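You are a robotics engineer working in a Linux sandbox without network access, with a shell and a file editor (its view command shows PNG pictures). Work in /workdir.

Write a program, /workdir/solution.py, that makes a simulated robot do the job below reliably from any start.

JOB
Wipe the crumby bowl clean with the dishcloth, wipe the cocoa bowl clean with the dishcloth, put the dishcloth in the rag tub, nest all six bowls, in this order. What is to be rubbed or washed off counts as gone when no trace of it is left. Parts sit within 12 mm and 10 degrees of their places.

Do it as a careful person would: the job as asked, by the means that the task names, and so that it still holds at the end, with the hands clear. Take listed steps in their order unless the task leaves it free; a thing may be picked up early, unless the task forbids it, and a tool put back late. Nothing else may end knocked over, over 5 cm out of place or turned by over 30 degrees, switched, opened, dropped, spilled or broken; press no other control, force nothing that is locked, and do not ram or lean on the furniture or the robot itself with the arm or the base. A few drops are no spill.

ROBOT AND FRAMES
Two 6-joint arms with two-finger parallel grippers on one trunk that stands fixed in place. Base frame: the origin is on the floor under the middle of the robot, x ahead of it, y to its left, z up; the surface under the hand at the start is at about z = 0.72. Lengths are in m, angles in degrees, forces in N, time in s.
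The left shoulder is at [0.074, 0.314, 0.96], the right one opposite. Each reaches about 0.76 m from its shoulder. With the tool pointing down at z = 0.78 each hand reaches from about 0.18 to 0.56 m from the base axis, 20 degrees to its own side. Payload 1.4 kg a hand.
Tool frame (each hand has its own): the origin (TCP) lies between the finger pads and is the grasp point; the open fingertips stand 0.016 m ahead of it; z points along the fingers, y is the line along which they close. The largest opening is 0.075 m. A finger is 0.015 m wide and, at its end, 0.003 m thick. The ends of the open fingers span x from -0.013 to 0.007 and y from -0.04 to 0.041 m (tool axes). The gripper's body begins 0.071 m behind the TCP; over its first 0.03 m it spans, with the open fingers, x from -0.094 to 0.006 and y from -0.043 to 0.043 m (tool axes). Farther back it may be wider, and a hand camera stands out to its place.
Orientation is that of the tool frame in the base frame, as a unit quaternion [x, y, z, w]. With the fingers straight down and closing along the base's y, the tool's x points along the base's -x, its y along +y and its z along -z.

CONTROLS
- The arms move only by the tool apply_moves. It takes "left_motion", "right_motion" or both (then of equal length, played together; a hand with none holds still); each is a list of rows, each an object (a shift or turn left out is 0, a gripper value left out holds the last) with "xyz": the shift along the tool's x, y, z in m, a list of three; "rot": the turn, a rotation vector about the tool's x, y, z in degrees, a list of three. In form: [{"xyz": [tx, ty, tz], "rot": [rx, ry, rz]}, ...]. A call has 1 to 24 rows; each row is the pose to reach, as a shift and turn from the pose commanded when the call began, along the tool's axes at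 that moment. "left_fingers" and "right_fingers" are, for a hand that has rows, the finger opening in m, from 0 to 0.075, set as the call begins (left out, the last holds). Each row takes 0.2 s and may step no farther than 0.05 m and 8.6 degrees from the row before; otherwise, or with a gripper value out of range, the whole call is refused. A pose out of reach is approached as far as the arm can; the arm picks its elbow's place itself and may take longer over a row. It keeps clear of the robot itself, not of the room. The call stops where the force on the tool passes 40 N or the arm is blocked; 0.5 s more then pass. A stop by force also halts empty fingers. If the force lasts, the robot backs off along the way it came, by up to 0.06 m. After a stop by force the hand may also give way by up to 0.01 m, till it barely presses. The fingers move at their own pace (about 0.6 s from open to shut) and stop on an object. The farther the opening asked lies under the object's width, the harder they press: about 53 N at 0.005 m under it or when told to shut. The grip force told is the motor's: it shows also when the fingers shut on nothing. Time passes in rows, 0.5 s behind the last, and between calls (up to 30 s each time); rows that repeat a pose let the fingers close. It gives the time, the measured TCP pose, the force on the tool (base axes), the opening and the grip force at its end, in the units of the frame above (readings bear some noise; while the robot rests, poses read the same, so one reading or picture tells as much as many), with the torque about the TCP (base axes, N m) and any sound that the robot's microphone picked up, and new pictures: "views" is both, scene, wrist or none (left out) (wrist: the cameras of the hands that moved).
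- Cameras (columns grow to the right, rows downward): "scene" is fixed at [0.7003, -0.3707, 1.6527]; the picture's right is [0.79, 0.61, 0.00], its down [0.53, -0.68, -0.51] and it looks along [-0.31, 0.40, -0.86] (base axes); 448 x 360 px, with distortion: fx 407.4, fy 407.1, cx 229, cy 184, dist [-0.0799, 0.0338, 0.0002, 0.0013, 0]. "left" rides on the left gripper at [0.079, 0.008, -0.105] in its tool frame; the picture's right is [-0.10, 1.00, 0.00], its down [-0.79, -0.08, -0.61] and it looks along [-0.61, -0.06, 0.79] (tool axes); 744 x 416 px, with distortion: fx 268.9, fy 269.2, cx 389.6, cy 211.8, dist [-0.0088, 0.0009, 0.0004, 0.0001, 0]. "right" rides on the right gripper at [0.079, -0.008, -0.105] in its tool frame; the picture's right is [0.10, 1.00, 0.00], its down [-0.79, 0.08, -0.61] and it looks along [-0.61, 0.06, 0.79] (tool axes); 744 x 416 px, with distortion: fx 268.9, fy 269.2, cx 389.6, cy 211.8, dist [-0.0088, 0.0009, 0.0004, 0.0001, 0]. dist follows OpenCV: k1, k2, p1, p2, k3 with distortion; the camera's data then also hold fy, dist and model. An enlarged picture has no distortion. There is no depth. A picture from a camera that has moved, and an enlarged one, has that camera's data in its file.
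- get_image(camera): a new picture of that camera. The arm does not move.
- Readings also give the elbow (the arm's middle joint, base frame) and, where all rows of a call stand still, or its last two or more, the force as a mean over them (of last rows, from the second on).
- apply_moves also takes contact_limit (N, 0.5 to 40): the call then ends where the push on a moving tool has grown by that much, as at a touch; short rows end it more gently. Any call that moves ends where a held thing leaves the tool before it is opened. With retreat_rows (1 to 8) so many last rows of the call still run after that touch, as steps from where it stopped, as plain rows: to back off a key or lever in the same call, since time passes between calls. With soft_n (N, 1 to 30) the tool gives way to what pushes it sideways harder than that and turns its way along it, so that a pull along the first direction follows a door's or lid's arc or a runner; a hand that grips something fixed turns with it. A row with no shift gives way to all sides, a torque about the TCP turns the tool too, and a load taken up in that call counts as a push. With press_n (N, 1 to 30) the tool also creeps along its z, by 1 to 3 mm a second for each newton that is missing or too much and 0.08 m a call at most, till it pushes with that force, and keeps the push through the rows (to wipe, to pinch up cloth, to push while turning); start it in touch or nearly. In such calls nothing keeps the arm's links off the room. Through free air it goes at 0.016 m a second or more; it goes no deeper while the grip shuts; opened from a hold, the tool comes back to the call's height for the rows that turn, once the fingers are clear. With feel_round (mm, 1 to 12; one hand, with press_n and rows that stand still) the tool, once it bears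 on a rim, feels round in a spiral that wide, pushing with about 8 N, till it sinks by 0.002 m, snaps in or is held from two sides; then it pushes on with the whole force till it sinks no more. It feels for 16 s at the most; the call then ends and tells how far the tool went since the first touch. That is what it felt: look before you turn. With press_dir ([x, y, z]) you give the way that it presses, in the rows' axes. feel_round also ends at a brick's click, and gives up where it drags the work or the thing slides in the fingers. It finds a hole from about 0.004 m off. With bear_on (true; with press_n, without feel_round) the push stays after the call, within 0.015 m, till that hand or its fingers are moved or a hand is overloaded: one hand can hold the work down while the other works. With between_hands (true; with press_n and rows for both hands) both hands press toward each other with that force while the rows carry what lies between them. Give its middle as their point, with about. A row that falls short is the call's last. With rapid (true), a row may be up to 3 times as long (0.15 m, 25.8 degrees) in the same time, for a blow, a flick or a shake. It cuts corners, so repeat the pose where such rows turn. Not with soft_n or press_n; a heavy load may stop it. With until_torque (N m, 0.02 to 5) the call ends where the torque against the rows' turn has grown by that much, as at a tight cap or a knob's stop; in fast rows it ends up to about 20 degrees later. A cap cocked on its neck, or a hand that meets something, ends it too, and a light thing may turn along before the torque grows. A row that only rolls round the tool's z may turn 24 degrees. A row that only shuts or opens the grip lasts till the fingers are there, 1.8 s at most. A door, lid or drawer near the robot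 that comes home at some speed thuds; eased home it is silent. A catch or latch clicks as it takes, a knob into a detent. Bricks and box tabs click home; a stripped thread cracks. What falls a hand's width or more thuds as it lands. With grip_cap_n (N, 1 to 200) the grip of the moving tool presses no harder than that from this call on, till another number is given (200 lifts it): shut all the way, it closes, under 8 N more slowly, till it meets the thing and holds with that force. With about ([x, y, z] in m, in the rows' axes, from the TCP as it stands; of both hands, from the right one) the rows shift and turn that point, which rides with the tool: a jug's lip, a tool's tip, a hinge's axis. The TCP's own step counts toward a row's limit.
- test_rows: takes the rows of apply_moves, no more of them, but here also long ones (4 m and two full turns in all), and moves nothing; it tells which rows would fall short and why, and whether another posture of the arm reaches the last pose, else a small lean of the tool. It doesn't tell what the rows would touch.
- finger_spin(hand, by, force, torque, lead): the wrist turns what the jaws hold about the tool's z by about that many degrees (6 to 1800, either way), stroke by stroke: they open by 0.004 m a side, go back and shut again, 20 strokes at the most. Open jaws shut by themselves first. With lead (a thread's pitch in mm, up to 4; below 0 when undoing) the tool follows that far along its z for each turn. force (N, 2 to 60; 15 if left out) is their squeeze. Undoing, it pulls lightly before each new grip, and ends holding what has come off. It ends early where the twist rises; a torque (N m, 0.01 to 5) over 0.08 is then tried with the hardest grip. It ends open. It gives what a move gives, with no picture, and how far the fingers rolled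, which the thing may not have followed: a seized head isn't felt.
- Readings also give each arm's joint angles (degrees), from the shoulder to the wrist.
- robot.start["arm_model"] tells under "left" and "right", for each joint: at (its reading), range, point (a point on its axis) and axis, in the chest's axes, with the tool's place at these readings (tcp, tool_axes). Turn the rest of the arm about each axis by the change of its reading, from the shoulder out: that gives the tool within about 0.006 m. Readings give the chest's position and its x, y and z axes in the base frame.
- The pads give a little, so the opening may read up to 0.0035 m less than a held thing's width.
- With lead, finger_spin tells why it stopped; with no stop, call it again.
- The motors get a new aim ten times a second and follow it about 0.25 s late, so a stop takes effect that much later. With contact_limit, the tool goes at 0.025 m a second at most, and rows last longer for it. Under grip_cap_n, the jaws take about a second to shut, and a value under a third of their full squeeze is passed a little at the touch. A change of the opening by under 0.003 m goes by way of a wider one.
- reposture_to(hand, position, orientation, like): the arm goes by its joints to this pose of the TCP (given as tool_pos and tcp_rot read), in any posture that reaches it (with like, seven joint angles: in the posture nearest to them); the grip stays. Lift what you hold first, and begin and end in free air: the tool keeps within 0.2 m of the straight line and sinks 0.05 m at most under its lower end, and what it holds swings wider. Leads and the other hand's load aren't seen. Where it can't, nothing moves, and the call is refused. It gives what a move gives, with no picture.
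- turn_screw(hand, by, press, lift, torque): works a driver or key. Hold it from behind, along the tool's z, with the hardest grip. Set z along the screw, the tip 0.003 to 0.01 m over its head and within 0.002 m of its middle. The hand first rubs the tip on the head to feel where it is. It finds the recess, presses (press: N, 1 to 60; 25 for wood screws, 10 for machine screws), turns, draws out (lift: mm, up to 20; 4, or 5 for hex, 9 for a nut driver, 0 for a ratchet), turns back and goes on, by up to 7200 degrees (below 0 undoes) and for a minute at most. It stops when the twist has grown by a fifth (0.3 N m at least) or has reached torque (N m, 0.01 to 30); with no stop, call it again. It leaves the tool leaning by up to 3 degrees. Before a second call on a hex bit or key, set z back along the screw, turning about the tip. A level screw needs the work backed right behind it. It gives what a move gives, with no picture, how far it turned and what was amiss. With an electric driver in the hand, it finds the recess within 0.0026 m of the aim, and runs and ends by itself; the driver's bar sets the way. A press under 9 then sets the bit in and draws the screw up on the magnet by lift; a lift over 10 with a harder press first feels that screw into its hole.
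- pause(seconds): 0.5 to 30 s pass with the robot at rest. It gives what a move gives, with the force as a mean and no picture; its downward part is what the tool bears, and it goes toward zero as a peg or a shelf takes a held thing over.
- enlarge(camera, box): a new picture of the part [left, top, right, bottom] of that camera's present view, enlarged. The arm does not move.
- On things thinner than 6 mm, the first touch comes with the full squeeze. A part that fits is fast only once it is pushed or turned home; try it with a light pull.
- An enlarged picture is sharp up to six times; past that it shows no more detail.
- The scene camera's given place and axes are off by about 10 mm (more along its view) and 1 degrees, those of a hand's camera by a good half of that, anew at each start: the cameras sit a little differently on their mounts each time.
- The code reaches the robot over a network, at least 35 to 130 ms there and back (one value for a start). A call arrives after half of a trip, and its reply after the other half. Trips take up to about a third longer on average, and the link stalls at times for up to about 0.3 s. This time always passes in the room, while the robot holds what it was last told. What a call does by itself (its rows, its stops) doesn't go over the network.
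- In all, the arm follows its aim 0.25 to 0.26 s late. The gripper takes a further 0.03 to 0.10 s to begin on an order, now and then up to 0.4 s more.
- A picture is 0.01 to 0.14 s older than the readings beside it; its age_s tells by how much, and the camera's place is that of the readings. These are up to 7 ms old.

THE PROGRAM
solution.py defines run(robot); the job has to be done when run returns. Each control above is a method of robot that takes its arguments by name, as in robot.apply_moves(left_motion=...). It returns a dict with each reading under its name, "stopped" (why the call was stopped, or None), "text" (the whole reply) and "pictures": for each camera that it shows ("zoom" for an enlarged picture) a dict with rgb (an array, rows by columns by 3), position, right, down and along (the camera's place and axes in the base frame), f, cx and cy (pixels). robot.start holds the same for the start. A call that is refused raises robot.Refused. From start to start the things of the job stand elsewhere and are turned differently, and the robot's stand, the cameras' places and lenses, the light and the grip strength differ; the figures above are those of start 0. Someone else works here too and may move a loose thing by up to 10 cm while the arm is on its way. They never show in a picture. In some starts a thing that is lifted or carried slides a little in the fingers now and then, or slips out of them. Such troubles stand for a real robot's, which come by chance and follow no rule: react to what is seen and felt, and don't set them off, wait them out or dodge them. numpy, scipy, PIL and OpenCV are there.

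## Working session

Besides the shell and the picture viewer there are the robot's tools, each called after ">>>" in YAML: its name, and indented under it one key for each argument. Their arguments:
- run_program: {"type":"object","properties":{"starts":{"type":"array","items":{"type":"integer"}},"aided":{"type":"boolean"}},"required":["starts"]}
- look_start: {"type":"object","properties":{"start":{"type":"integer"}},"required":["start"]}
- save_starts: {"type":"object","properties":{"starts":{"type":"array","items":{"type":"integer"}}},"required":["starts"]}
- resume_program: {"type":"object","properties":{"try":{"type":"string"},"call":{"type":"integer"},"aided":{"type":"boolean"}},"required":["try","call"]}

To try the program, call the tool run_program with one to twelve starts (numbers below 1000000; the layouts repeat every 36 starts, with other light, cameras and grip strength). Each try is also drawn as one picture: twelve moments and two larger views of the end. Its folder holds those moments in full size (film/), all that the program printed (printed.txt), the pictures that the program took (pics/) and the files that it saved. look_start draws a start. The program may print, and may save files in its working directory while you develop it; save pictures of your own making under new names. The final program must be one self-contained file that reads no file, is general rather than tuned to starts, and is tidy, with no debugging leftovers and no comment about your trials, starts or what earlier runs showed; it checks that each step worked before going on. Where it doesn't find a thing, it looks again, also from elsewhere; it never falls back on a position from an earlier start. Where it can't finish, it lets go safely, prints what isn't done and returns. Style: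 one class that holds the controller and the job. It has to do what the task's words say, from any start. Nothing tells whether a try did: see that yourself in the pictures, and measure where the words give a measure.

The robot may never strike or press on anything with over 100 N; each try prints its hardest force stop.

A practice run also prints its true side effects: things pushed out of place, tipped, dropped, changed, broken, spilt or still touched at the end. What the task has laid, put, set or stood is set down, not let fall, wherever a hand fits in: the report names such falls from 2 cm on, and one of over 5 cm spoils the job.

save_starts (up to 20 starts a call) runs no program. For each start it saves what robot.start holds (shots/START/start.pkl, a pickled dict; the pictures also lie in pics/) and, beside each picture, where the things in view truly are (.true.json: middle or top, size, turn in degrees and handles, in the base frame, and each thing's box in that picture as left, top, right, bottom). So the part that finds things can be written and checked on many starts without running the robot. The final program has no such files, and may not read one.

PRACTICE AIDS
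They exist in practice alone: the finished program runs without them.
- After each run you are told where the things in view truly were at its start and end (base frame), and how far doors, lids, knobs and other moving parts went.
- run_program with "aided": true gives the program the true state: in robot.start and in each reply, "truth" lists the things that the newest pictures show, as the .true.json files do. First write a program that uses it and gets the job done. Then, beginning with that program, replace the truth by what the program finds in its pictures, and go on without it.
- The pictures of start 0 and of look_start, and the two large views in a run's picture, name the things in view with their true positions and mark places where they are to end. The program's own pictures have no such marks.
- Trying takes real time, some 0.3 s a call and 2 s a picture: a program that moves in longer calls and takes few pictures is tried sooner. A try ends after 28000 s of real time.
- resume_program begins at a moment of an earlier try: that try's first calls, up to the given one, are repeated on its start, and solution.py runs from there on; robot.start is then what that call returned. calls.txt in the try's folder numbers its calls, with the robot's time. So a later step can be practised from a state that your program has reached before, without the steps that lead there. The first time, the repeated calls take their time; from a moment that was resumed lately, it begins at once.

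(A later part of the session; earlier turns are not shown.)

```bash
cd /workdir && wc -l src/*.py && cat dev/build.sh
```

```text
  195 src/1_geo.py
  406 src/2_vis.py
 1145 src/3_job.py
 1746 total
#!/bin/bash
# build.sh            clean solution ; build.sh dev [experiment.py]  with logging footer
cd /workdir; cat src/1_geo.py src/2_vis.py src/3_job.py > ${OUT:-solution.py}
if [ "$1" = dev ]; then
 { echo; echo "_EXPERIMENT = None; _SPY = False"; echo "_TRACED = [n for n in 'survey calibrate sight sight_nest sight_held move press pick_cloth wipe_stance rub traces_in cloth_in_tub plan_grip pick_bowl carry seat set_down transfer sits_in_nest put_aside search relocate bring_within_reach seat_pose let_go secure stand sight_cloth wipe stow_cloth look_round read_nest nudge make_room'.split() if hasattr(BowlJob, n)]"
 [ -n "$2" ] && cat $2; cat dev/foot.py; } >> ${OUT:-solution.py}
fi
python -m py_compile ${OUT:-solution.py}
```

```bash
cd /workdir && cat src/1_geo.py
```

```text
"""Wipes two soiled bowls with the dishcloth, puts the cloth in the rag tub and nests six bowls.

Things are found with the hand cameras: a vessel by its rolled rim, the cloth by its colour.
A pose is a pair (position, rotation matrix) in the base frame.
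"""
from itertools import product
from types import SimpleNamespace

import cv2
import numpy as np
from scipy.ndimage import maximum_filter
from scipy.spatial.transform import Rotation

UP = np.array([0.0, 0.0, 1.0])
TABLE = 0.72

CRUMBY, COCOA, TUB, CLOTH = "crumby bowl", "cocoa bowl", "rag tub", "dishcloth"
LARGE, MEDIUM, SMALL, TINY = (f"{size} prep bowl" for size in ("large", "medium", "small", "tiny"))
BOWLS = (CRUMBY, COCOA, LARGE, MEDIUM, SMALL, TINY)
VESSELS = BOWLS + (TUB,)
RADIUS = dict(zip(VESSELS + (CLOTH,), (0.1105, 0.0955, 0.0815, 0.0675, 0.0545, 0.0415, 0.074, 0.07)))
HEIGHT = dict(zip(VESSELS + (CLOTH,), (0.059, 0.054, 0.050, 0.046, 0.041, 0.036, 0.075, 0.015)))
FLARE = dict(zip(BOWLS, np.radians((30, 29, 29, 25, 21, 19))))  # the wall's lean under the rim
BITE = dict(zip(BOWLS, (0.032, 0.027, 0.026, 0.024, 0.021, 0.018)))  # fingertips below the rim
INSET = dict(zip(BOWLS[1:], (0.0, 0.001, 0.0015, 0.002, 0.0065)))  # the finger's room when nesting
FLOOR_SHARE = 0.53  # a bowl's flat floor against its rim
SHEET = 0.002  # thickness of a bowl's floor
BEAD = 0.002  # radius of the roll at a rim
TUB_LIP = 0.005  # the tub's flat rim fits this much higher than a rolled one
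GLOSSY = 0.48  # log contrast inside a vessel that parts the steel bowls from the matt tub

SHOULDER = {"left": np.array([0.06, 0.3, 0.96]), "right": np.array([0.06, -0.3, 0.96])}
OTHER = {"left": "right", "right": "left"}
SHOULDER_OFFSET, UPPER_ARM, FOREARM, ELBOW_BEND = 0.02, 0.264, 0.2522, 0.2405
WRIST_LINK, HAND_LENGTH, HAND_OFFSET, FINGERTIP = 0.074, 0.1663, 0.044, 0.016
PAD_MIDDLE = -0.006  # along the tool's x
JOINT_LOW = np.radians([-100, -70, 14, -88, -88, -118])
JOINT_HIGH = np.radians([100, 118, 165, 88, 88, 118])
JOINT_LAG = np.radians([0.2, 0.85, 0.55, 0.55, 0.6, 0.45])  # friction holds a joint this far back
ROW_LIMITS = 0.049, 0.147  # the longest step and turn of one row
PLATFORM_FRONT, PLATFORM_BOTTOM, PLATFORM_TOP = 0.17, 0.82, 0.895


# ---------------------------------------------------------------- geometry

def turn(vector):
    return cv2.Rodrigues(np.asarray(vector, float))[0]


def turn_vector(matrix):
    return Rotation.from_matrix(matrix).as_rotvec()


def unit(vector):
    return vector / (np.linalg.norm(vector, axis=-1, keepdims=True) + 1e-12)


def level(vector):
    return np.array([vector[0], vector[1], 0.0])


def apart(a, b):
    return float(np.hypot(a[0] - b[0], a[1] - b[1]))


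def heading(angle):
    return np.array([np.cos(angle), np.sin(angle), 0.0])


def ring(count):
    angle = np.linspace(0, 2 * np.pi, count, endpoint=False)
    return np.column_stack([np.cos(angle), np.sin(angle), np.zeros(count)])


def righting(normal):
    """The smallest turn that points this direction straight up, as a rotation vector."""
    return unit(np.cross(normal, UP)) * np.arccos(np.clip(normal[2], -1, 1))


def rim_height(name):
    return TABLE + HEIGHT[name] - BEAD + TUB_LIP * (name == TUB)


def pointing_down(yaw=0.0, lean=0.0, outward=(1.0, 0.0, 0.0)):
    """Fingers down, turned by yaw, then swung by lean so that they point more outward."""
    return turn(np.cross(outward, UP) * lean) @ turn(UP * yaw) @ np.diag([-1.0, 1.0, -1.0])


def rim_grip(name, centre, azimuth, side, lean, tilt=(0.0, 0.0)):
    """Pose with one finger inside and one outside the wall of a bowl with this rim centre and tilt.

    Fingers that lean more than the wall are set lower, so that both stand equally far from it.
    """
    out = heading(azimuth)
    along = -(np.cos(lean) * UP + np.sin(lean) * out)
    closing = side * (np.cos(lean) * out - np.sin(lean) * UP)
    rotation = np.column_stack([np.cross(closing, along), closing, along])
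    top, tipped = out * (RADIUS[name] - 1.5 * BEAD) + UP * BEAD, turn([*tilt, 0.0])
    lower = 0.5 * side * BITE[name] * np.sin(lean - FLARE[name])
    return centre + tipped @ (top + rotation @ [-PAD_MIDDLE, lower, BITE[name] - FINGERTIP]), tipped @ rotation


def held_bowl(name, grasp):
    """Rim centre and axes of a held bowl in the tool frame.

    The grasp is the rim's point between the fingers, the wall's flare (signed by its side) and the pitch.
    """
    axes = turn([0.0, grasp[4], 0.0]) @ turn([grasp[3], 0.0, 0.0]) @ np.diag([-1.0, 1.0, -1.0])
    return grasp[:3] + np.sign(grasp[3]) * (RADIUS[name] - BEAD) * axes[:, 1], axes


def shifted(pose, shift):
    return pose[0] + shift, pose[1]


def backed(pose, distance):
    return shifted(pose, -distance * pose[1][:, 2])


def line(start, end, step=0.04, turn_step=0.12):
    """Evenly spaced poses after start, up to end."""
    spin = turn_vector(start[1].T @ end[1])
    count = int(max(np.linalg.norm(end[0] - start[0]) / step, np.linalg.norm(spin) / turn_step)) + 1
    return [(start[0] + (end[0] - start[0]) * t, start[1] @ turn(spin * t)) for t in np.arange(1, count + 1) / count]


def posture(hand, pose):
    """Joint angles for a pose, the arm's length to spare, and the two wrist points."""
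    position, rotation = pose
    along = rotation[:, 2]
    wrist = position - HAND_LENGTH * along - HAND_OFFSET * rotation[:, 0]
    reach = wrist - SHOULDER[hand]
    azimuth = np.arctan2(reach[1], reach[0])
    out, side = heading(azimuth), heading(azimuth + np.pi / 2)
    pitch = np.arctan2(-along[2], along @ out)
    link = WRIST_LINK * (np.cos(pitch) * out - np.sin(pitch) * UP)
    ahead, above = (reach - link) @ out - SHOULDER_OFFSET, (reach - link)[2]
    spare = UPPER_ARM + FOREARM - np.hypot(ahead, above)
    span = UPPER_ARM + FOREARM - min(max(spare, 1e-6), 0.48)
    shoulder = (np.pi / 2 - np.arctan2(above, ahead)
                - np.arccos((UPPER_ARM ** 2 + span ** 2 - FOREARM ** 2) / (2 * UPPER_ARM * span)))
    elbow = ELBOW_BEND + np.arccos((span ** 2 - UPPER_ARM ** 2 - FOREARM ** 2) / (2 * UPPER_ARM * FOREARM))
    unrolled = -np.sin(pitch) * out - np.cos(pitch) * UP
    angles = np.array([azimuth, shoulder, elbow, pitch - shoulder - elbow + np.pi / 2,
                       np.arcsin(np.clip(along @ side, -1, 1)),
                       np.arctan2(-unrolled @ rotation[:, 1], unrolled @ rotation[:, 0])])
    return SimpleNamespace(angles=angles, spare=spare, wrist=wrist, knuckle=wrist - link,
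                           motor=wrist - 0.05 * unrolled)


def pose_of(hand, angles):
    azimuth, shoulder, elbow, bend, swing, roll = angles
    out, side = heading(azimuth), heading(azimuth + np.pi / 2)
    forearm, pitch = shoulder + elbow - ELBOW_BEND, shoulder + elbow + bend - np.pi / 2
    link = np.cos(pitch) * out - np.sin(pitch) * UP
    wrist = (SHOULDER[hand] + SHOULDER_OFFSET * out + WRIST_LINK * link
             + UPPER_ARM * (np.sin(shoulder) * out + np.cos(shoulder) * UP)
             + FOREARM * (np.sin(forearm) * out + np.cos(forearm) * UP))
    along = np.cos(swing) * link + np.sin(swing) * side
    across = turn(along * roll) @ (-np.sin(pitch) * out - np.cos(pitch) * UP)
    return (wrist + HAND_LENGTH * along + HAND_OFFSET * across,
            np.column_stack([across, np.cross(along, across), along]))


def freedom(hand, pose):
    """Degrees left to the nearest joint stop; the arm's full stretch counts 1 degree to 2 mm."""
    arm = posture(hand, pose)
    stops = np.minimum(arm.angles - JOINT_LOW, JOINT_HIGH - arm.angles)
    stops[2] = JOINT_HIGH[2] - arm.angles[2]
    return min(np.degrees(stops.min()), arm.spare * 500)


def sweep(hand, start, end):
    """Like line, but the hand turns the way its joints allow, and keeps within their reach."""
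    first, last = posture(hand, start).angles, posture(hand, end).angles
    fine = [(start[0] + (end[0] - start[0]) * t, pose_of(hand, first + (last - first) * t)[1])
            for t in np.linspace(0, 1, 9)]
    spin = sum(np.linalg.norm(turn_vector(a[1].T @ b[1])) for a, b in zip(fine, fine[1:]))
    count = int(max(np.linalg.norm(end[0] - start[0]) / 0.04, spin / 0.125)) + 1
    return [(start[0] + (end[0] - start[0]) * t, pose_of(hand, first + (last - first) * t)[1])
            for t in np.arange(1, count + 1) / count]


def hand_balls(hand, pose, opening):
    """Balls (centres and radii) that stand in for the fingers, the camera and the wrist."""
    local = [[x, side * (opening / 2 + thickness), FINGERTIP - 0.078 * share, 0.0]
             for share, thickness in ((0.2, 0.006), (0.4, 0.01), (0.6, 0.018), (0.8, 0.025), (1.0, 0.033))
             for side in (-1, 1) for x in (0.007 - 0.011 * share, -0.013 - 0.05 * share)]
    local += [[x, y, -0.072, 0.0] for x in (0.006, -0.044, -0.094) for y in (-0.045, 0.0, 0.045)]
    local = np.array(local + [[0.085, 0.0, -0.107, 0.018], [0.04, 0.0, -0.115, 0.012]])
    arm = posture(hand, pose)
    return (np.vstack([pose[0] + local[:, :3] @ pose[1].T, arm.wrist, arm.knuckle, arm.motor]),
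            np.r_[local[:, 3], 0.05, 0.05, 0.04])
```

```bash
cd /workdir && cat src/2_vis.py
```

```text
# ---------------------------------------------------------------- pictures

def make_view(picture):
    """A picture with its camera, its edges (double-angle form, length 0 to 1) and its sharp slopes."""
    view = SimpleNamespace(
        rgb=picture["rgb"], eye=np.array(picture["position"], float),
        axes=np.array([picture["right"], picture["down"], picture["along"]], float),
        f=np.array([picture["f"], picture.get("fy", picture["f"])]),
        centre=np.array([picture["cx"], picture["cy"]]),
        dist=np.array(picture.get("dist", np.zeros(5)), float))
    view.clear = np.zeros(view.rgb.shape[:2], np.uint8)
    view.clear[2:-2, 2:-2] = 1
    view.grey = np.log(view.rgb.astype(np.float32).mean(axis=2) + 15)
    fine = cv2.GaussianBlur(view.grey, (0, 0), 0.8) - cv2.GaussianBlur(view.grey, (0, 0), 3.0)
    gx, gy = cv2.Scharr(fine, -1, 1, 0) / 32, cv2.Scharr(fine, -1, 0, 1) / 32
    power = gx * gx + gy * gy
    local = cv2.GaussianBlur(power, (0, 0), 3.0)
    floor = max(0.006, 2.2 * float(np.sqrt(np.percentile(power, 30))))
    view.edges = np.dstack([gx * gx - gy * gy, 2 * gx * gy]) / (power + 0.6 * local + floor ** 2)[..., None]
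    colour = np.log(view.rgb.astype(np.float32) + 12)
    shades = np.dstack([colour.mean(axis=2), 2.5 * (colour[..., 2] - colour[..., 0])])
    sharp = cv2.GaussianBlur(shades, (0, 0), 0.8) - cv2.GaussianBlur(shades, (0, 0), 2.2)
    view.slopes = np.dstack([cv2.Scharr(sharp, -1, 1, 0), cv2.Scharr(sharp, -1, 0, 1)]) / 32
    return view


def project(view, points):
    local = (points - view.eye) @ view.axes.T
    depth = np.maximum(local[..., 2], 1e-3)
    x, y = np.clip(local[..., 0] / depth, -2, 2), np.clip(local[..., 1] / depth, -2, 2)
    k1, k2, p1, p2, _ = view.dist
    r2 = x * x + y * y
    gain = 1 + r2 * (k1 + r2 * k2)
    return view.centre + view.f * np.stack([x * gain + 2 * p1 * x * y + p2 * (r2 + 2 * x * x),
                                            y * gain + 2 * p2 * x * y + p1 * (r2 + 2 * y * y)], -1)


def rays(view, pixels):
    matrix = np.array([[view.f[0], 0, view.centre[0]], [0, view.f[1], view.centre[1]], [0, 0, 1]])
    flat = cv2.undistortPoints(np.asarray(pixels, float).reshape(-1, 1, 2), matrix, view.dist)[:, 0]
    return unit(np.column_stack([flat, np.ones(len(flat))]) @ view.axes)


def sample(image, pixels):
    grid = pixels.reshape(-1, pixels.shape[-2], 2).astype(np.float32)
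    parts = [cv2.remap(image, grid[i:i + 30000], None, cv2.INTER_LINEAR) for i in range(0, len(grid), 30000)]
    return np.concatenate(parts).reshape(pixels.shape[:-1] + image.shape[2:])


def levelled(view):
    """The view with the known rise and tilt of the hand's readings taken out."""
    levelling = turn([*view.error[1:], 0.0])
    eye = view.pivot + levelling @ (view.eye - view.pivot) - UP * view.error[0]
    return SimpleNamespace(**{**vars(view), "eye": eye, "axes": view.axes @ levelling.T})


def on_plane(view, pixels, height):
    view = levelled(view)
    direction = rays(view, pixels)
    return view.eye + direction * ((height - view.eye[2]) / np.minimum(direction[:, 2], -0.05))[:, None]


def hide(view, points, margin=0):
    """Takes the outline of these points out of the part of the picture that is searched."""
    hull = cv2.convexHull(project(view, points).astype(np.int32))
    cv2.fillConvexPoly(view.clear, hull, 0)
    if margin:
        cv2.polylines(view.clear, [hull], True, 0, 2 * margin)


def hide_gripper(view, pose, opening):
    half = opening / 2
    finger = np.array([[0.008, half - 0.002, 0.017], [0.008, half + 0.006, 0.017], [-0.015, half - 0.002, 0.016],
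                       [-0.004, half + 0.030, -0.045], [-0.004, half + 0.034, -0.066],
                       [-0.06, half - 0.002, -0.06], [-0.06, half + 0.032, -0.066]])
    body = np.array([[x, y, -0.06] for x in (-0.006, -0.2) for y in (-0.06, 0.06)])
    for part in (finger, finger * [1, -1, 1], body):
        hide(view, pose[0] + part @ pose[1].T)


def find_tip(grey, near):
    """Pixel of the dark fingertip that points up near the expected pixel."""
    u, v = np.round(near).astype(int)
    patch = cv2.GaussianBlur(grey[v - 35:v + 55, u - 55:u + 55], (0, 0), 0.8)
    dark, light = np.percentile(patch[55:], 12), np.percentile(patch[:45], 60)
    mask = (patch < dark + 0.42 * (light - dark)).astype(np.uint8)
    labels = cv2.connectedComponents(cv2.morphologyEx(mask, cv2.MORPH_OPEN, np.ones((3, 3))))[1]
    bottom = labels[-1][labels[-1] > 0]
    if not len(bottom):
        return None
    rows, columns = np.nonzero(labels == np.bincount(bottom).argmax())
    top = rows <= rows.min() + 2
    if rows.min() == 0 or np.ptp(columns[top]) > 10:
        return None
    return np.array([u - 55 + columns[top].mean(), v - 35 + rows.min()])


def outline(view, points):
    """Pixels of closed curves and their outward normals in the picture."""
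    pixels = project(view, points)
    along = unit(np.roll(pixels, -1, -2) - np.roll(pixels, 1, -2))
    return pixels, np.stack([-along[..., 1], along[..., 0]], -1)


def agreement(edges, pixels, normals):
    field = sample(edges, pixels)
    nx, ny = normals[..., 0], normals[..., 1]
    return field[..., 0] * (nx * nx - ny * ny) + 2 * field[..., 1] * nx * ny


def tilted(points, tilt, pivot):
    """Points of a level world in the frame of the readings, which is tilted about pivot."""
    return (points - pivot) @ turn([tilt[0], tilt[1], 0.0]) + pivot


def rim_points(rims, count):
    """Middle lines of rims, which are rows of offset (x, y, z), radius and their common tilt."""
    return rims[:, None, :3] + (rims[:, None, 3:4] - BEAD) * (ring(count) @ turn([*rims[0, 4:], 0.0]).T)


def rims_of(nest, tilt=(0.0, 0.0)):
    return np.array([[*offset, RADIUS[name], *tilt] for name, offset in nest.items()])


def lone_rim(name, tilt=(0.0, 0.0)):
    return rims_of({name: np.zeros(3)}, tilt)


def rim_frame(view, points):
    """Pixels, normals and pixels to the millimetre along rims, each as one flat list."""
    pixels, normals = outline(view, points)
    across = unit(np.cross(np.roll(points, -1, -2) - np.roll(points, 1, -2), points - view.eye))
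    scale = np.abs(((project(view, points + 0.001 * across) - pixels) * normals).sum(-1)).clip(0.5, 10)
    return pixels.reshape(-1, 1, 2), normals.reshape(-1, 1, 2), scale.reshape(-1, 1)


def band_match(view, pixels, normals, scale):
    """How much each place across a line, in quarter millimetres, looks like the middle of a rim.

    A rim is a light band with a sharp outer edge. Three points along the line give one row.
    """
    places = pixels + (np.arange(-64, 65) / 4 * scale)[..., None] * normals
    seen = (sample(view.clear, places) > 0).reshape(-1, 3, 129).all(axis=1)
    slopes = sample(view.slopes, places)
    slopes = slopes[..., :2] * normals[..., :1] + slopes[..., 2:] * normals[..., 1:]
    slopes = (slopes.reshape(-1, 3, 129, 2).mean(axis=1) * seen[..., None]).astype(np.float32)
    power = (slopes ** 2).sum(axis=-1)
    norm = power + 6 * cv2.blur(power, (49, 3)) + 0.004 ** 2
    light, blue = slopes[..., 0] / np.sqrt(norm), slopes[..., 1] / np.sqrt(norm)
    match = (np.roll(power / norm + 0.35 * blue, -8, 1) - 0.3 * np.roll(cv2.blur(light, (5, 1)), -7, 1)
             + 0.4 * np.roll(cv2.blur(light, (13, 1)), 7, 1))
    usual = (match * seen).sum(axis=1, keepdims=True) / (seen.sum(axis=1, keepdims=True) + 1)
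    return np.where(np.roll(seen, -8, 1), match - usual, 0).astype(np.float32), seen[:, 56:73].all(axis=1)


def refine(view, shape, start, prior, spread, reach):
    """Fits the five values from which shape makes rims, by guesses that narrow down from within reach of start."""
    state, chance = np.array(start, float), np.random.default_rng(0)
    for span in (1000 * reach, 2.0):
        pixels, normals, scale = rim_frame(view, shape(state))
        match, seen = band_match(view, pixels, normals, scale)
        effect = np.hstack([((project(view, shape(state + 1e-4 * axis)).reshape(-1, 1, 2) - pixels) * normals).sum(2)
                            for axis in np.eye(5)]) / (1e-4 * scale)
        effect = effect[1::3]
        firmness = effect[seen].T @ effect[seen] / max(seen.sum(), 1) + np.diag((0.5 * span / spread) ** 2)
        stride = np.linalg.cholesky(np.linalg.inv(firmness)).T
        best, width = np.zeros((1, 5)), span / 4
        for blur, keep in ((0.25 * span, 30), (0.15 * span, 12), (0.1 * span, 6)):
            steps = chance.normal(size=(len(best), 2400 // len(best), 5)) @ stride
            guesses = np.vstack([best, (best[:, None] + width * steps).reshape(-1, 5)])
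            columns = np.rint(4 * guesses @ effect.T).clip(-52, 52).astype(np.int32) + 64
            soft = cv2.GaussianBlur(match, (0, 0), 2.8 * blur, sigmaY=0.01)
            merit = soft.take(columns + 129 * np.arange(len(soft), dtype=np.int32)).mean(axis=1)
            order = np.argsort(0.003 * (((state + guesses - prior) / spread) ** 2).sum(axis=1) - merit)
            best, fitness, width = guesses[order[:keep]], merit[order[0]], 0.35 * blur
        state = state + best[0]
    pixels, normals, scale = (part[1::3] for part in rim_frame(view, shape(state)))
    band = pixels + (np.linspace(-2.6, 2.6, 9) * scale)[..., None] * normals
    strength = np.linalg.norm(sample(view.edges, band), axis=-1)
    aligned = (agreement(view.edges, band, normals) / (strength + 1e-6)).clip(0) ** 8
    support = np.clip((strength * (1.3 * aligned - 0.3)).mean(axis=1) / 0.25, -1, 1) @ seen
    score = (0.5 * support + 0.8 * len(seen) * fitness) / max(seen.sum(), 0.3 * len(seen))
    return SimpleNamespace(state=state, rim=shape(state)[0, ::3], seen=seen.mean(), score=score)


def fit_rims(view, rims, start, prior, spread, reach):
    """Fits the centre of a set of level rims and the tilt of the hand's readings."""
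    circles = rim_points(rims, 300 if len(rims) < 3 else 150)
    fit = refine(view, lambda values: tilted(values[:3] + circles, values[3:], view.pivot), start, prior, spread, reach)
    fit.centre, fit.tilt = fit.state[:3], fit.state[3:]
    fit.score -= 0.02 * (((fit.state - prior) / spread)[2:] ** 2).sum()
    return fit


def softened(view, pixels):
    return cv2.GaussianBlur(view.edges * view.clear[..., None], (0, 0), max(0.8, pixels))


def rough_match(view, edges, rims):
    """How well each set of rims, given as points, lies on edges."""
    pixels, normals = outline(view, rims)
    seen = sample(view.clear, pixels) > 0
    return ((agreement(edges, pixels, normals) * seen).sum(axis=(-1, -2))
            / np.maximum(seen.sum(axis=(-1, -2)), 0.55 * rims.shape[-2] * rims.shape[-3]))


def peaks(scores, count):
    """Indices of the highest local peaks of a table of scores."""
    places = np.argwhere(scores >= maximum_filter(scores, 3))
    return sorted(map(tuple, places), key=lambda at: -scores[at])[:count]


def find_rims(view, rims, near, span, doubt=(0.007, 0.045), error=None, count=5):
    """Fits, best first, of a set of rims within span of a guessed centre.

    error is the rise and tilt to expect in the hand's readings, doubt that of the two.
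    """
    error = view.error if error is None else error
    near, tilt = near + UP * error[0], error[1:]
    distance, radius = np.linalg.norm(near - view.eye), rims[0, 3]
    step = float(np.clip(distance * 0.016, 0.0025, 0.0055))
    axis = np.arange(-int(span / step), int(span / step) + 1) * step
    flat = near + np.stack(np.meshgrid(axis, axis, [0.0], indexing="ij"), -1)[:, :, 0]
    scale_doubt = (doubt[0] + doubt[1] * apart(near, view.pivot)) / max(view.eye[2] - near[2], 0.05)
    layers = int(np.clip(round(1.5 * scale_doubt * radius / step), 0, 3))
    depths = np.arange(-layers, layers + 1)[:, None] * step / radius
    centres = flat[:, :, None] + depths * (flat - view.eye)[:, :, None]
    edges, circles = softened(view, 0.55 * step * view.f[0] / distance), rim_points(rims, 36 if len(rims) < 3 else 20)
    scores = np.full(centres.shape[:3], -1.0, np.float32)
    framed = (np.abs(project(view, flat) - view.centre) < 1.15 * view.centre).all(axis=-1) | (span < 0.05)
    for index in np.flatnonzero(framed.any(axis=1)):
        row = centres[index, framed[index]][..., None, None, :]
        scores[index, framed[index]] = rough_match(view, edges, tilted(row + circles, tilt, view.pivot))
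    spread = np.array([0.2, 0.2, doubt[0], doubt[1], doubt[1]])
    fits = [fit_rims(view, rims, np.r_[centres[at], tilt], np.r_[flat[at[:2]], tilt], spread, 0.009)
            for at in peaks(scores, count)]
    return sorted(fits, key=lambda fit: -fit.score)


def find_nested(view, expected, whole):
    """From a guess of the whole nest, fits each rim inside the one before, then the whole with these offsets.

    The weakest rim makes half of the score. The innermost may sit askew; unless it is found, the score is nil.
    """
    nest, innermost = dict(expected), list(expected)[-1]
    for _ in range(2):
        fits, error, before = {}, np.r_[0.0, whole.tilt], whole.centre
        for name, offset in nest.items():
            near = np.r_[before[:2], whole.centre[2] + offset[2]]
            fit = find_rims(view, lone_rim(name), near, 0.013, (0.0015, 0.003), error, 2)[0]
            if fit.score < 0.55 and name == innermost:
                askew = find_rims(view, lone_rim(name), near, 0.025, (0.008, 0.1), error)
                fit = next((other for other in askew if abs((other.rim - fit.rim)[:, 2].mean()) < 0.016), fit)
            fits[name] = fit
            if fit.score > 0.5:
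                nest[name], before = level((fit.rim - fits[CRUMBY].rim).mean(axis=0)) + UP * offset[2], fit.centre
        guess = np.r_[fits[CRUMBY].centre, whole.tilt]
        whole = fit_rims(view, rims_of(nest), guess, guess, np.array([10, 10, 6, 40, 40]) / 1000, 0.004)
    whole.nest = nest
    whole.score = (fits[innermost].score >= 0.55) * (whole.score + min(fit.score for fit in fits.values())) / 2
    return whole


def find_askew(views, name, near):
    """The rim, raised and tipped as it lies on other things, that two views from different places agree on best.

    A rim of another size fits each of them alone, but not at the same place.
    """
    views, across, steps = [levelled(view) for view in views], np.arange(-20, 21) * 0.005, np.arange(-5, 6) * 0.2
    centres = near + np.stack(np.meshgrid(across, across, np.arange(6) * 0.012, indexing="ij"), -1)
    edges = [softened(view, 0.003 * view.f[0] / np.linalg.norm(near - view.eye)) for view in views]
    spread, leeway, found = np.array([0.02, 0.02, 0.008, 0.1, 0.1]), np.array([0.007, 0.007, 0.006, 0.1, 0.1]), []

    def shape(values, count=300):
        return values[:3] + rim_points(lone_rim(name, values[3:]), count)

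    for least, most in ((0.0, 0.3), (0.3, 0.7), (0.7, 1.05)):
        tilts = [tilt for tilt in product(steps, steps) if least <= np.hypot(*tilt) < most]
        first, second = (np.float32([rough_match(view, soft, centres[..., None, None, :] + shape((0, 0, 0, *tilt), 24))
                                     for tilt in tilts]) for view, soft in zip(views, edges))
        scores = np.minimum(first, maximum_filter(second, (1, 3, 3, 1)))
        for at in peaks(scores.max(axis=0), 14):
            state, fits = np.r_[centres[at], tilts[scores[(..., *at)].argmax()]], []
            for view in (*views, views[0]):
                fits = fits[-1:] + [refine(view, shape, state, state, spread, 0.009)]
                state = fits[-1].state
            discord = (((fits[0].state - state) / leeway) ** 2).sum()
            found.append(SimpleNamespace(state=(fits[0].state + state) / 2, fits=fits, rough=scores.max(axis=0)[at],
                                         score=min(fit.score for fit in fits) - 0.1 * discord))
    find_askew.found = found
    return max(found, key=lambda fit: fit.score)


def find_held(view, pose, name, grasp, looseness):
    """Fits the grasp, as held_bowl takes it, of a rim that runs between the fingers."""
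    circle = rim_points(lone_rim(name), 300)

    def shape(values, stride=1):
        centre, axes = held_bowl(name, values)
        return pose[0] + (centre + circle[:, ::stride] @ axes.T) @ pose[1].T

    spread = np.array([0.002, 0.0007, 0.003, 0.05, 0.05]) * [1, 1, min(looseness, 2), looseness, looseness]
    angles = np.linspace(-2, 2, 1 + 2 * int(4 * looseness)) * spread[3]
    guesses = grasp + np.array([[[[0, 0, slide, flare, pitch] for slide in np.linspace(-2, 2, 7) * spread[2]]
                                 for pitch in angles] for flare in angles])
    rims = np.array([shape(guess, 10) for guess in guesses.reshape(-1, 5)])
    scores = rough_match(view, softened(view, 2.5), rims).reshape(guesses.shape[:3]).astype(np.float32)
    return max((refine(view, shape, guesses[at][scores[at].argmax()], grasp, spread, 0.006)
                for at in peaks(scores.max(axis=2), 3)), key=lambda fit: fit.score)


def gloss(view, fit):
    """How far the glints inside a rim outshine its duller parts: under GLOSSY for the tub, over it for steel."""
    middle = fit.rim.mean(axis=0)
    pixels = np.array([project(view, middle + (fit.rim - middle) * share) for share in np.arange(0.1, 0.85, 0.05)])
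    seen = (sample(view.clear, pixels) > 0) & (sample(cv2.dilate(cloth_mask(view), np.ones((13, 13))), pixels) == 0)
    return np.ptp(np.percentile(sample(view.grey, pixels)[seen], (20, 97))) if seen.mean() > 0.2 else GLOSSY


def mismatch(view, name, fit):
    """Marks down a fit whose surface is wrong for it; only the tub and two bowls are alike in size."""
    sense = {TUB: 1, LARGE: -1, MEDIUM: -1}.get(name, 0)
    return sense and float(np.clip(4 * sense * (gloss(view, fit) - GLOSSY), 0, 0.4))


def find_vessels(view, names):
    """The vessels that a wide view shows, as fits by name; a floor inside a rim is not taken for one."""
    fits = []
    for name in names:
        for fit in find_rims(view, lone_rim(name), level(view.eye + 0.15 * view.axes[2]) + UP * rim_height(name), 0.32):
            if fit.score > 0.45 and fit.seen > 0.45:
                fit.score -= mismatch(view, name, fit)
                fit.name, fit.outline = name, project(view, fit.rim).astype(np.float32)
                if fit.score > 0.45:
                    fits.append(fit)
    kept = []
    for fit in sorted(fits, key=lambda fit: -fit.score):
        if all(np.linalg.norm(fit.outline - other.outline, axis=1).mean() > 0.2 * np.ptp(fit.outline, axis=0).mean()
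               for other in kept):
            kept.append(fit)
    found = {}
    for fit in kept:
        middle = tuple(map(float, fit.outline.mean(0)))
        if not any(cv2.pointPolygonTest(other.outline, middle, False) > 0
                   and cv2.contourArea(other.outline) > cv2.contourArea(fit.outline) for other in kept):
            found.setdefault(fit.name, fit)
    return found


def cloth_mask(view):
    """Patches that are as red as the clean cloth somewhere and no yellower than the soiled one."""
    colour = np.log(cv2.GaussianBlur(view.rgb, (0, 0), 1.0).astype(np.float32) + 6)
    red, yellow = colour[..., 0] - colour[..., 1], colour[..., 1] - colour[..., 2]
    red, yellow = red - np.median(red), np.maximum(yellow - np.median(yellow), 0)
    core, brown = (cv2.morphologyEx(mask.astype(np.uint8), cv2.MORPH_OPEN, np.ones((3, 3))) for mask in (
        (red - 0.7 * yellow > 0.2) & (colour[..., 0] > 3.5), (red - 0.5 * yellow > 0.09) & (red > 0.22)))
    brown = cv2.morphologyEx(brown, cv2.MORPH_CLOSE, cv2.getStructuringElement(cv2.MORPH_ELLIPSE, (13, 13)))
    patches = cv2.connectedComponents(brown)[1]
    return brown * np.isin(patches, patches[core > 0])


def find_cloth(view):
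    """The largest cloth-coloured patch, laid out on the table, or None."""
    patches = []
    for contour in cv2.findContours(cloth_mask(view), cv2.RETR_EXTERNAL, cv2.CHAIN_APPROX_NONE)[0]:
        if cv2.contourArea(contour) < 200:
            continue
        pixels = contour[:, 0].astype(float)
        edge = (on_plane(view, pixels, TABLE + 0.008)[:, :2] * 1000).astype(np.float32)
        moments = cv2.moments(edge)
        centre = np.array([moments["m10"], moments["m01"], 0.0]) / max(moments["m00"], 1.0) / 1000
        if 1500 < moments["m00"] < 55000 and apart(centre, view.eye) < 1.4 * (view.eye[2] - TABLE):
            whole = sample(cv2.erode(view.clear, np.ones((5, 5))), pixels[None]).mean()
            patches.append(SimpleNamespace(centre=centre, edge=edge, area=moments["m00"] * 1e-6, whole=whole,
                                           yaw=np.radians(cv2.minAreaRect(edge)[2])))
    return max(patches, key=lambda patch: patch.area, default=None)


def specks(image):
    """How much each pixel is the middle of a small round hollow; lines and steps count for nothing."""
    depths = []
    for size in (2.0, 3.5):
        soft = cv2.GaussianBlur(image, (0, 0), size)
        xx, yy, xy, x, y = (cv2.Sobel(soft, -1, *order) for order in ((2, 0), (0, 2), (1, 1), (1, 0), (0, 1)))
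        depths.append(size ** 2 * ((xx + yy) / 2 - 1.6 * np.hypot((xx - yy) / 2, xy)) - size * np.hypot(x, y) / 4)
    return np.max(depths, axis=0)


def find_traces(view, name, fit):
    """Specks on a bowl's floor as offsets from its middle, and which of the floor's points are hidden or in glare.

    Crumbs show by their yellow; cocoa is dark, and redder than the flecks of a reflection.
    """
    axis = np.arange(-0.7 * RADIUS[name], 0.7 * RADIUS[name], 0.0004)
    offsets = np.stack(np.meshgrid(axis, axis, [0.0]), -1)[:, :, 0]
    share = np.linalg.norm(offsets, axis=-1) / RADIUS[name]
    pixels = project(view, tilted(fit.centre - UP * (HEIGHT[name] - BEAD - SHEET) + offsets, fit.tilt, view.pivot))
    colour = np.log(sample(view.rgb.astype(np.float32), pixels) + 10)
    warmth = colour[..., 0] - colour[..., 2]
    covered = (cv2.GaussianBlur(warmth, (0, 0), 2) > np.percentile(warmth, 30) + 0.22).astype(np.uint8)
    covered = cv2.morphologyEx(covered, cv2.MORPH_OPEN, np.ones((17, 17))) | (sample(view.clear, pixels) == 0)
    hidden = cv2.dilate(covered, np.ones((15, 15))) > 0
    dark, red = specks(colour.mean(axis=2)), specks(colour[..., 1:].mean(axis=2) - colour[..., 0])
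    marked = specks(-warmth) > 0.03 if name == CRUMBY else dark > np.where(red > 0.009, 0.035, 0.075)
    glare = colour.min(axis=2) > np.log(250 + 10)
    return offsets[marked & ~hidden & (share < FLOOR_SHARE + 0.04)], (hidden | glare)[share < FLOOR_SHARE]
```

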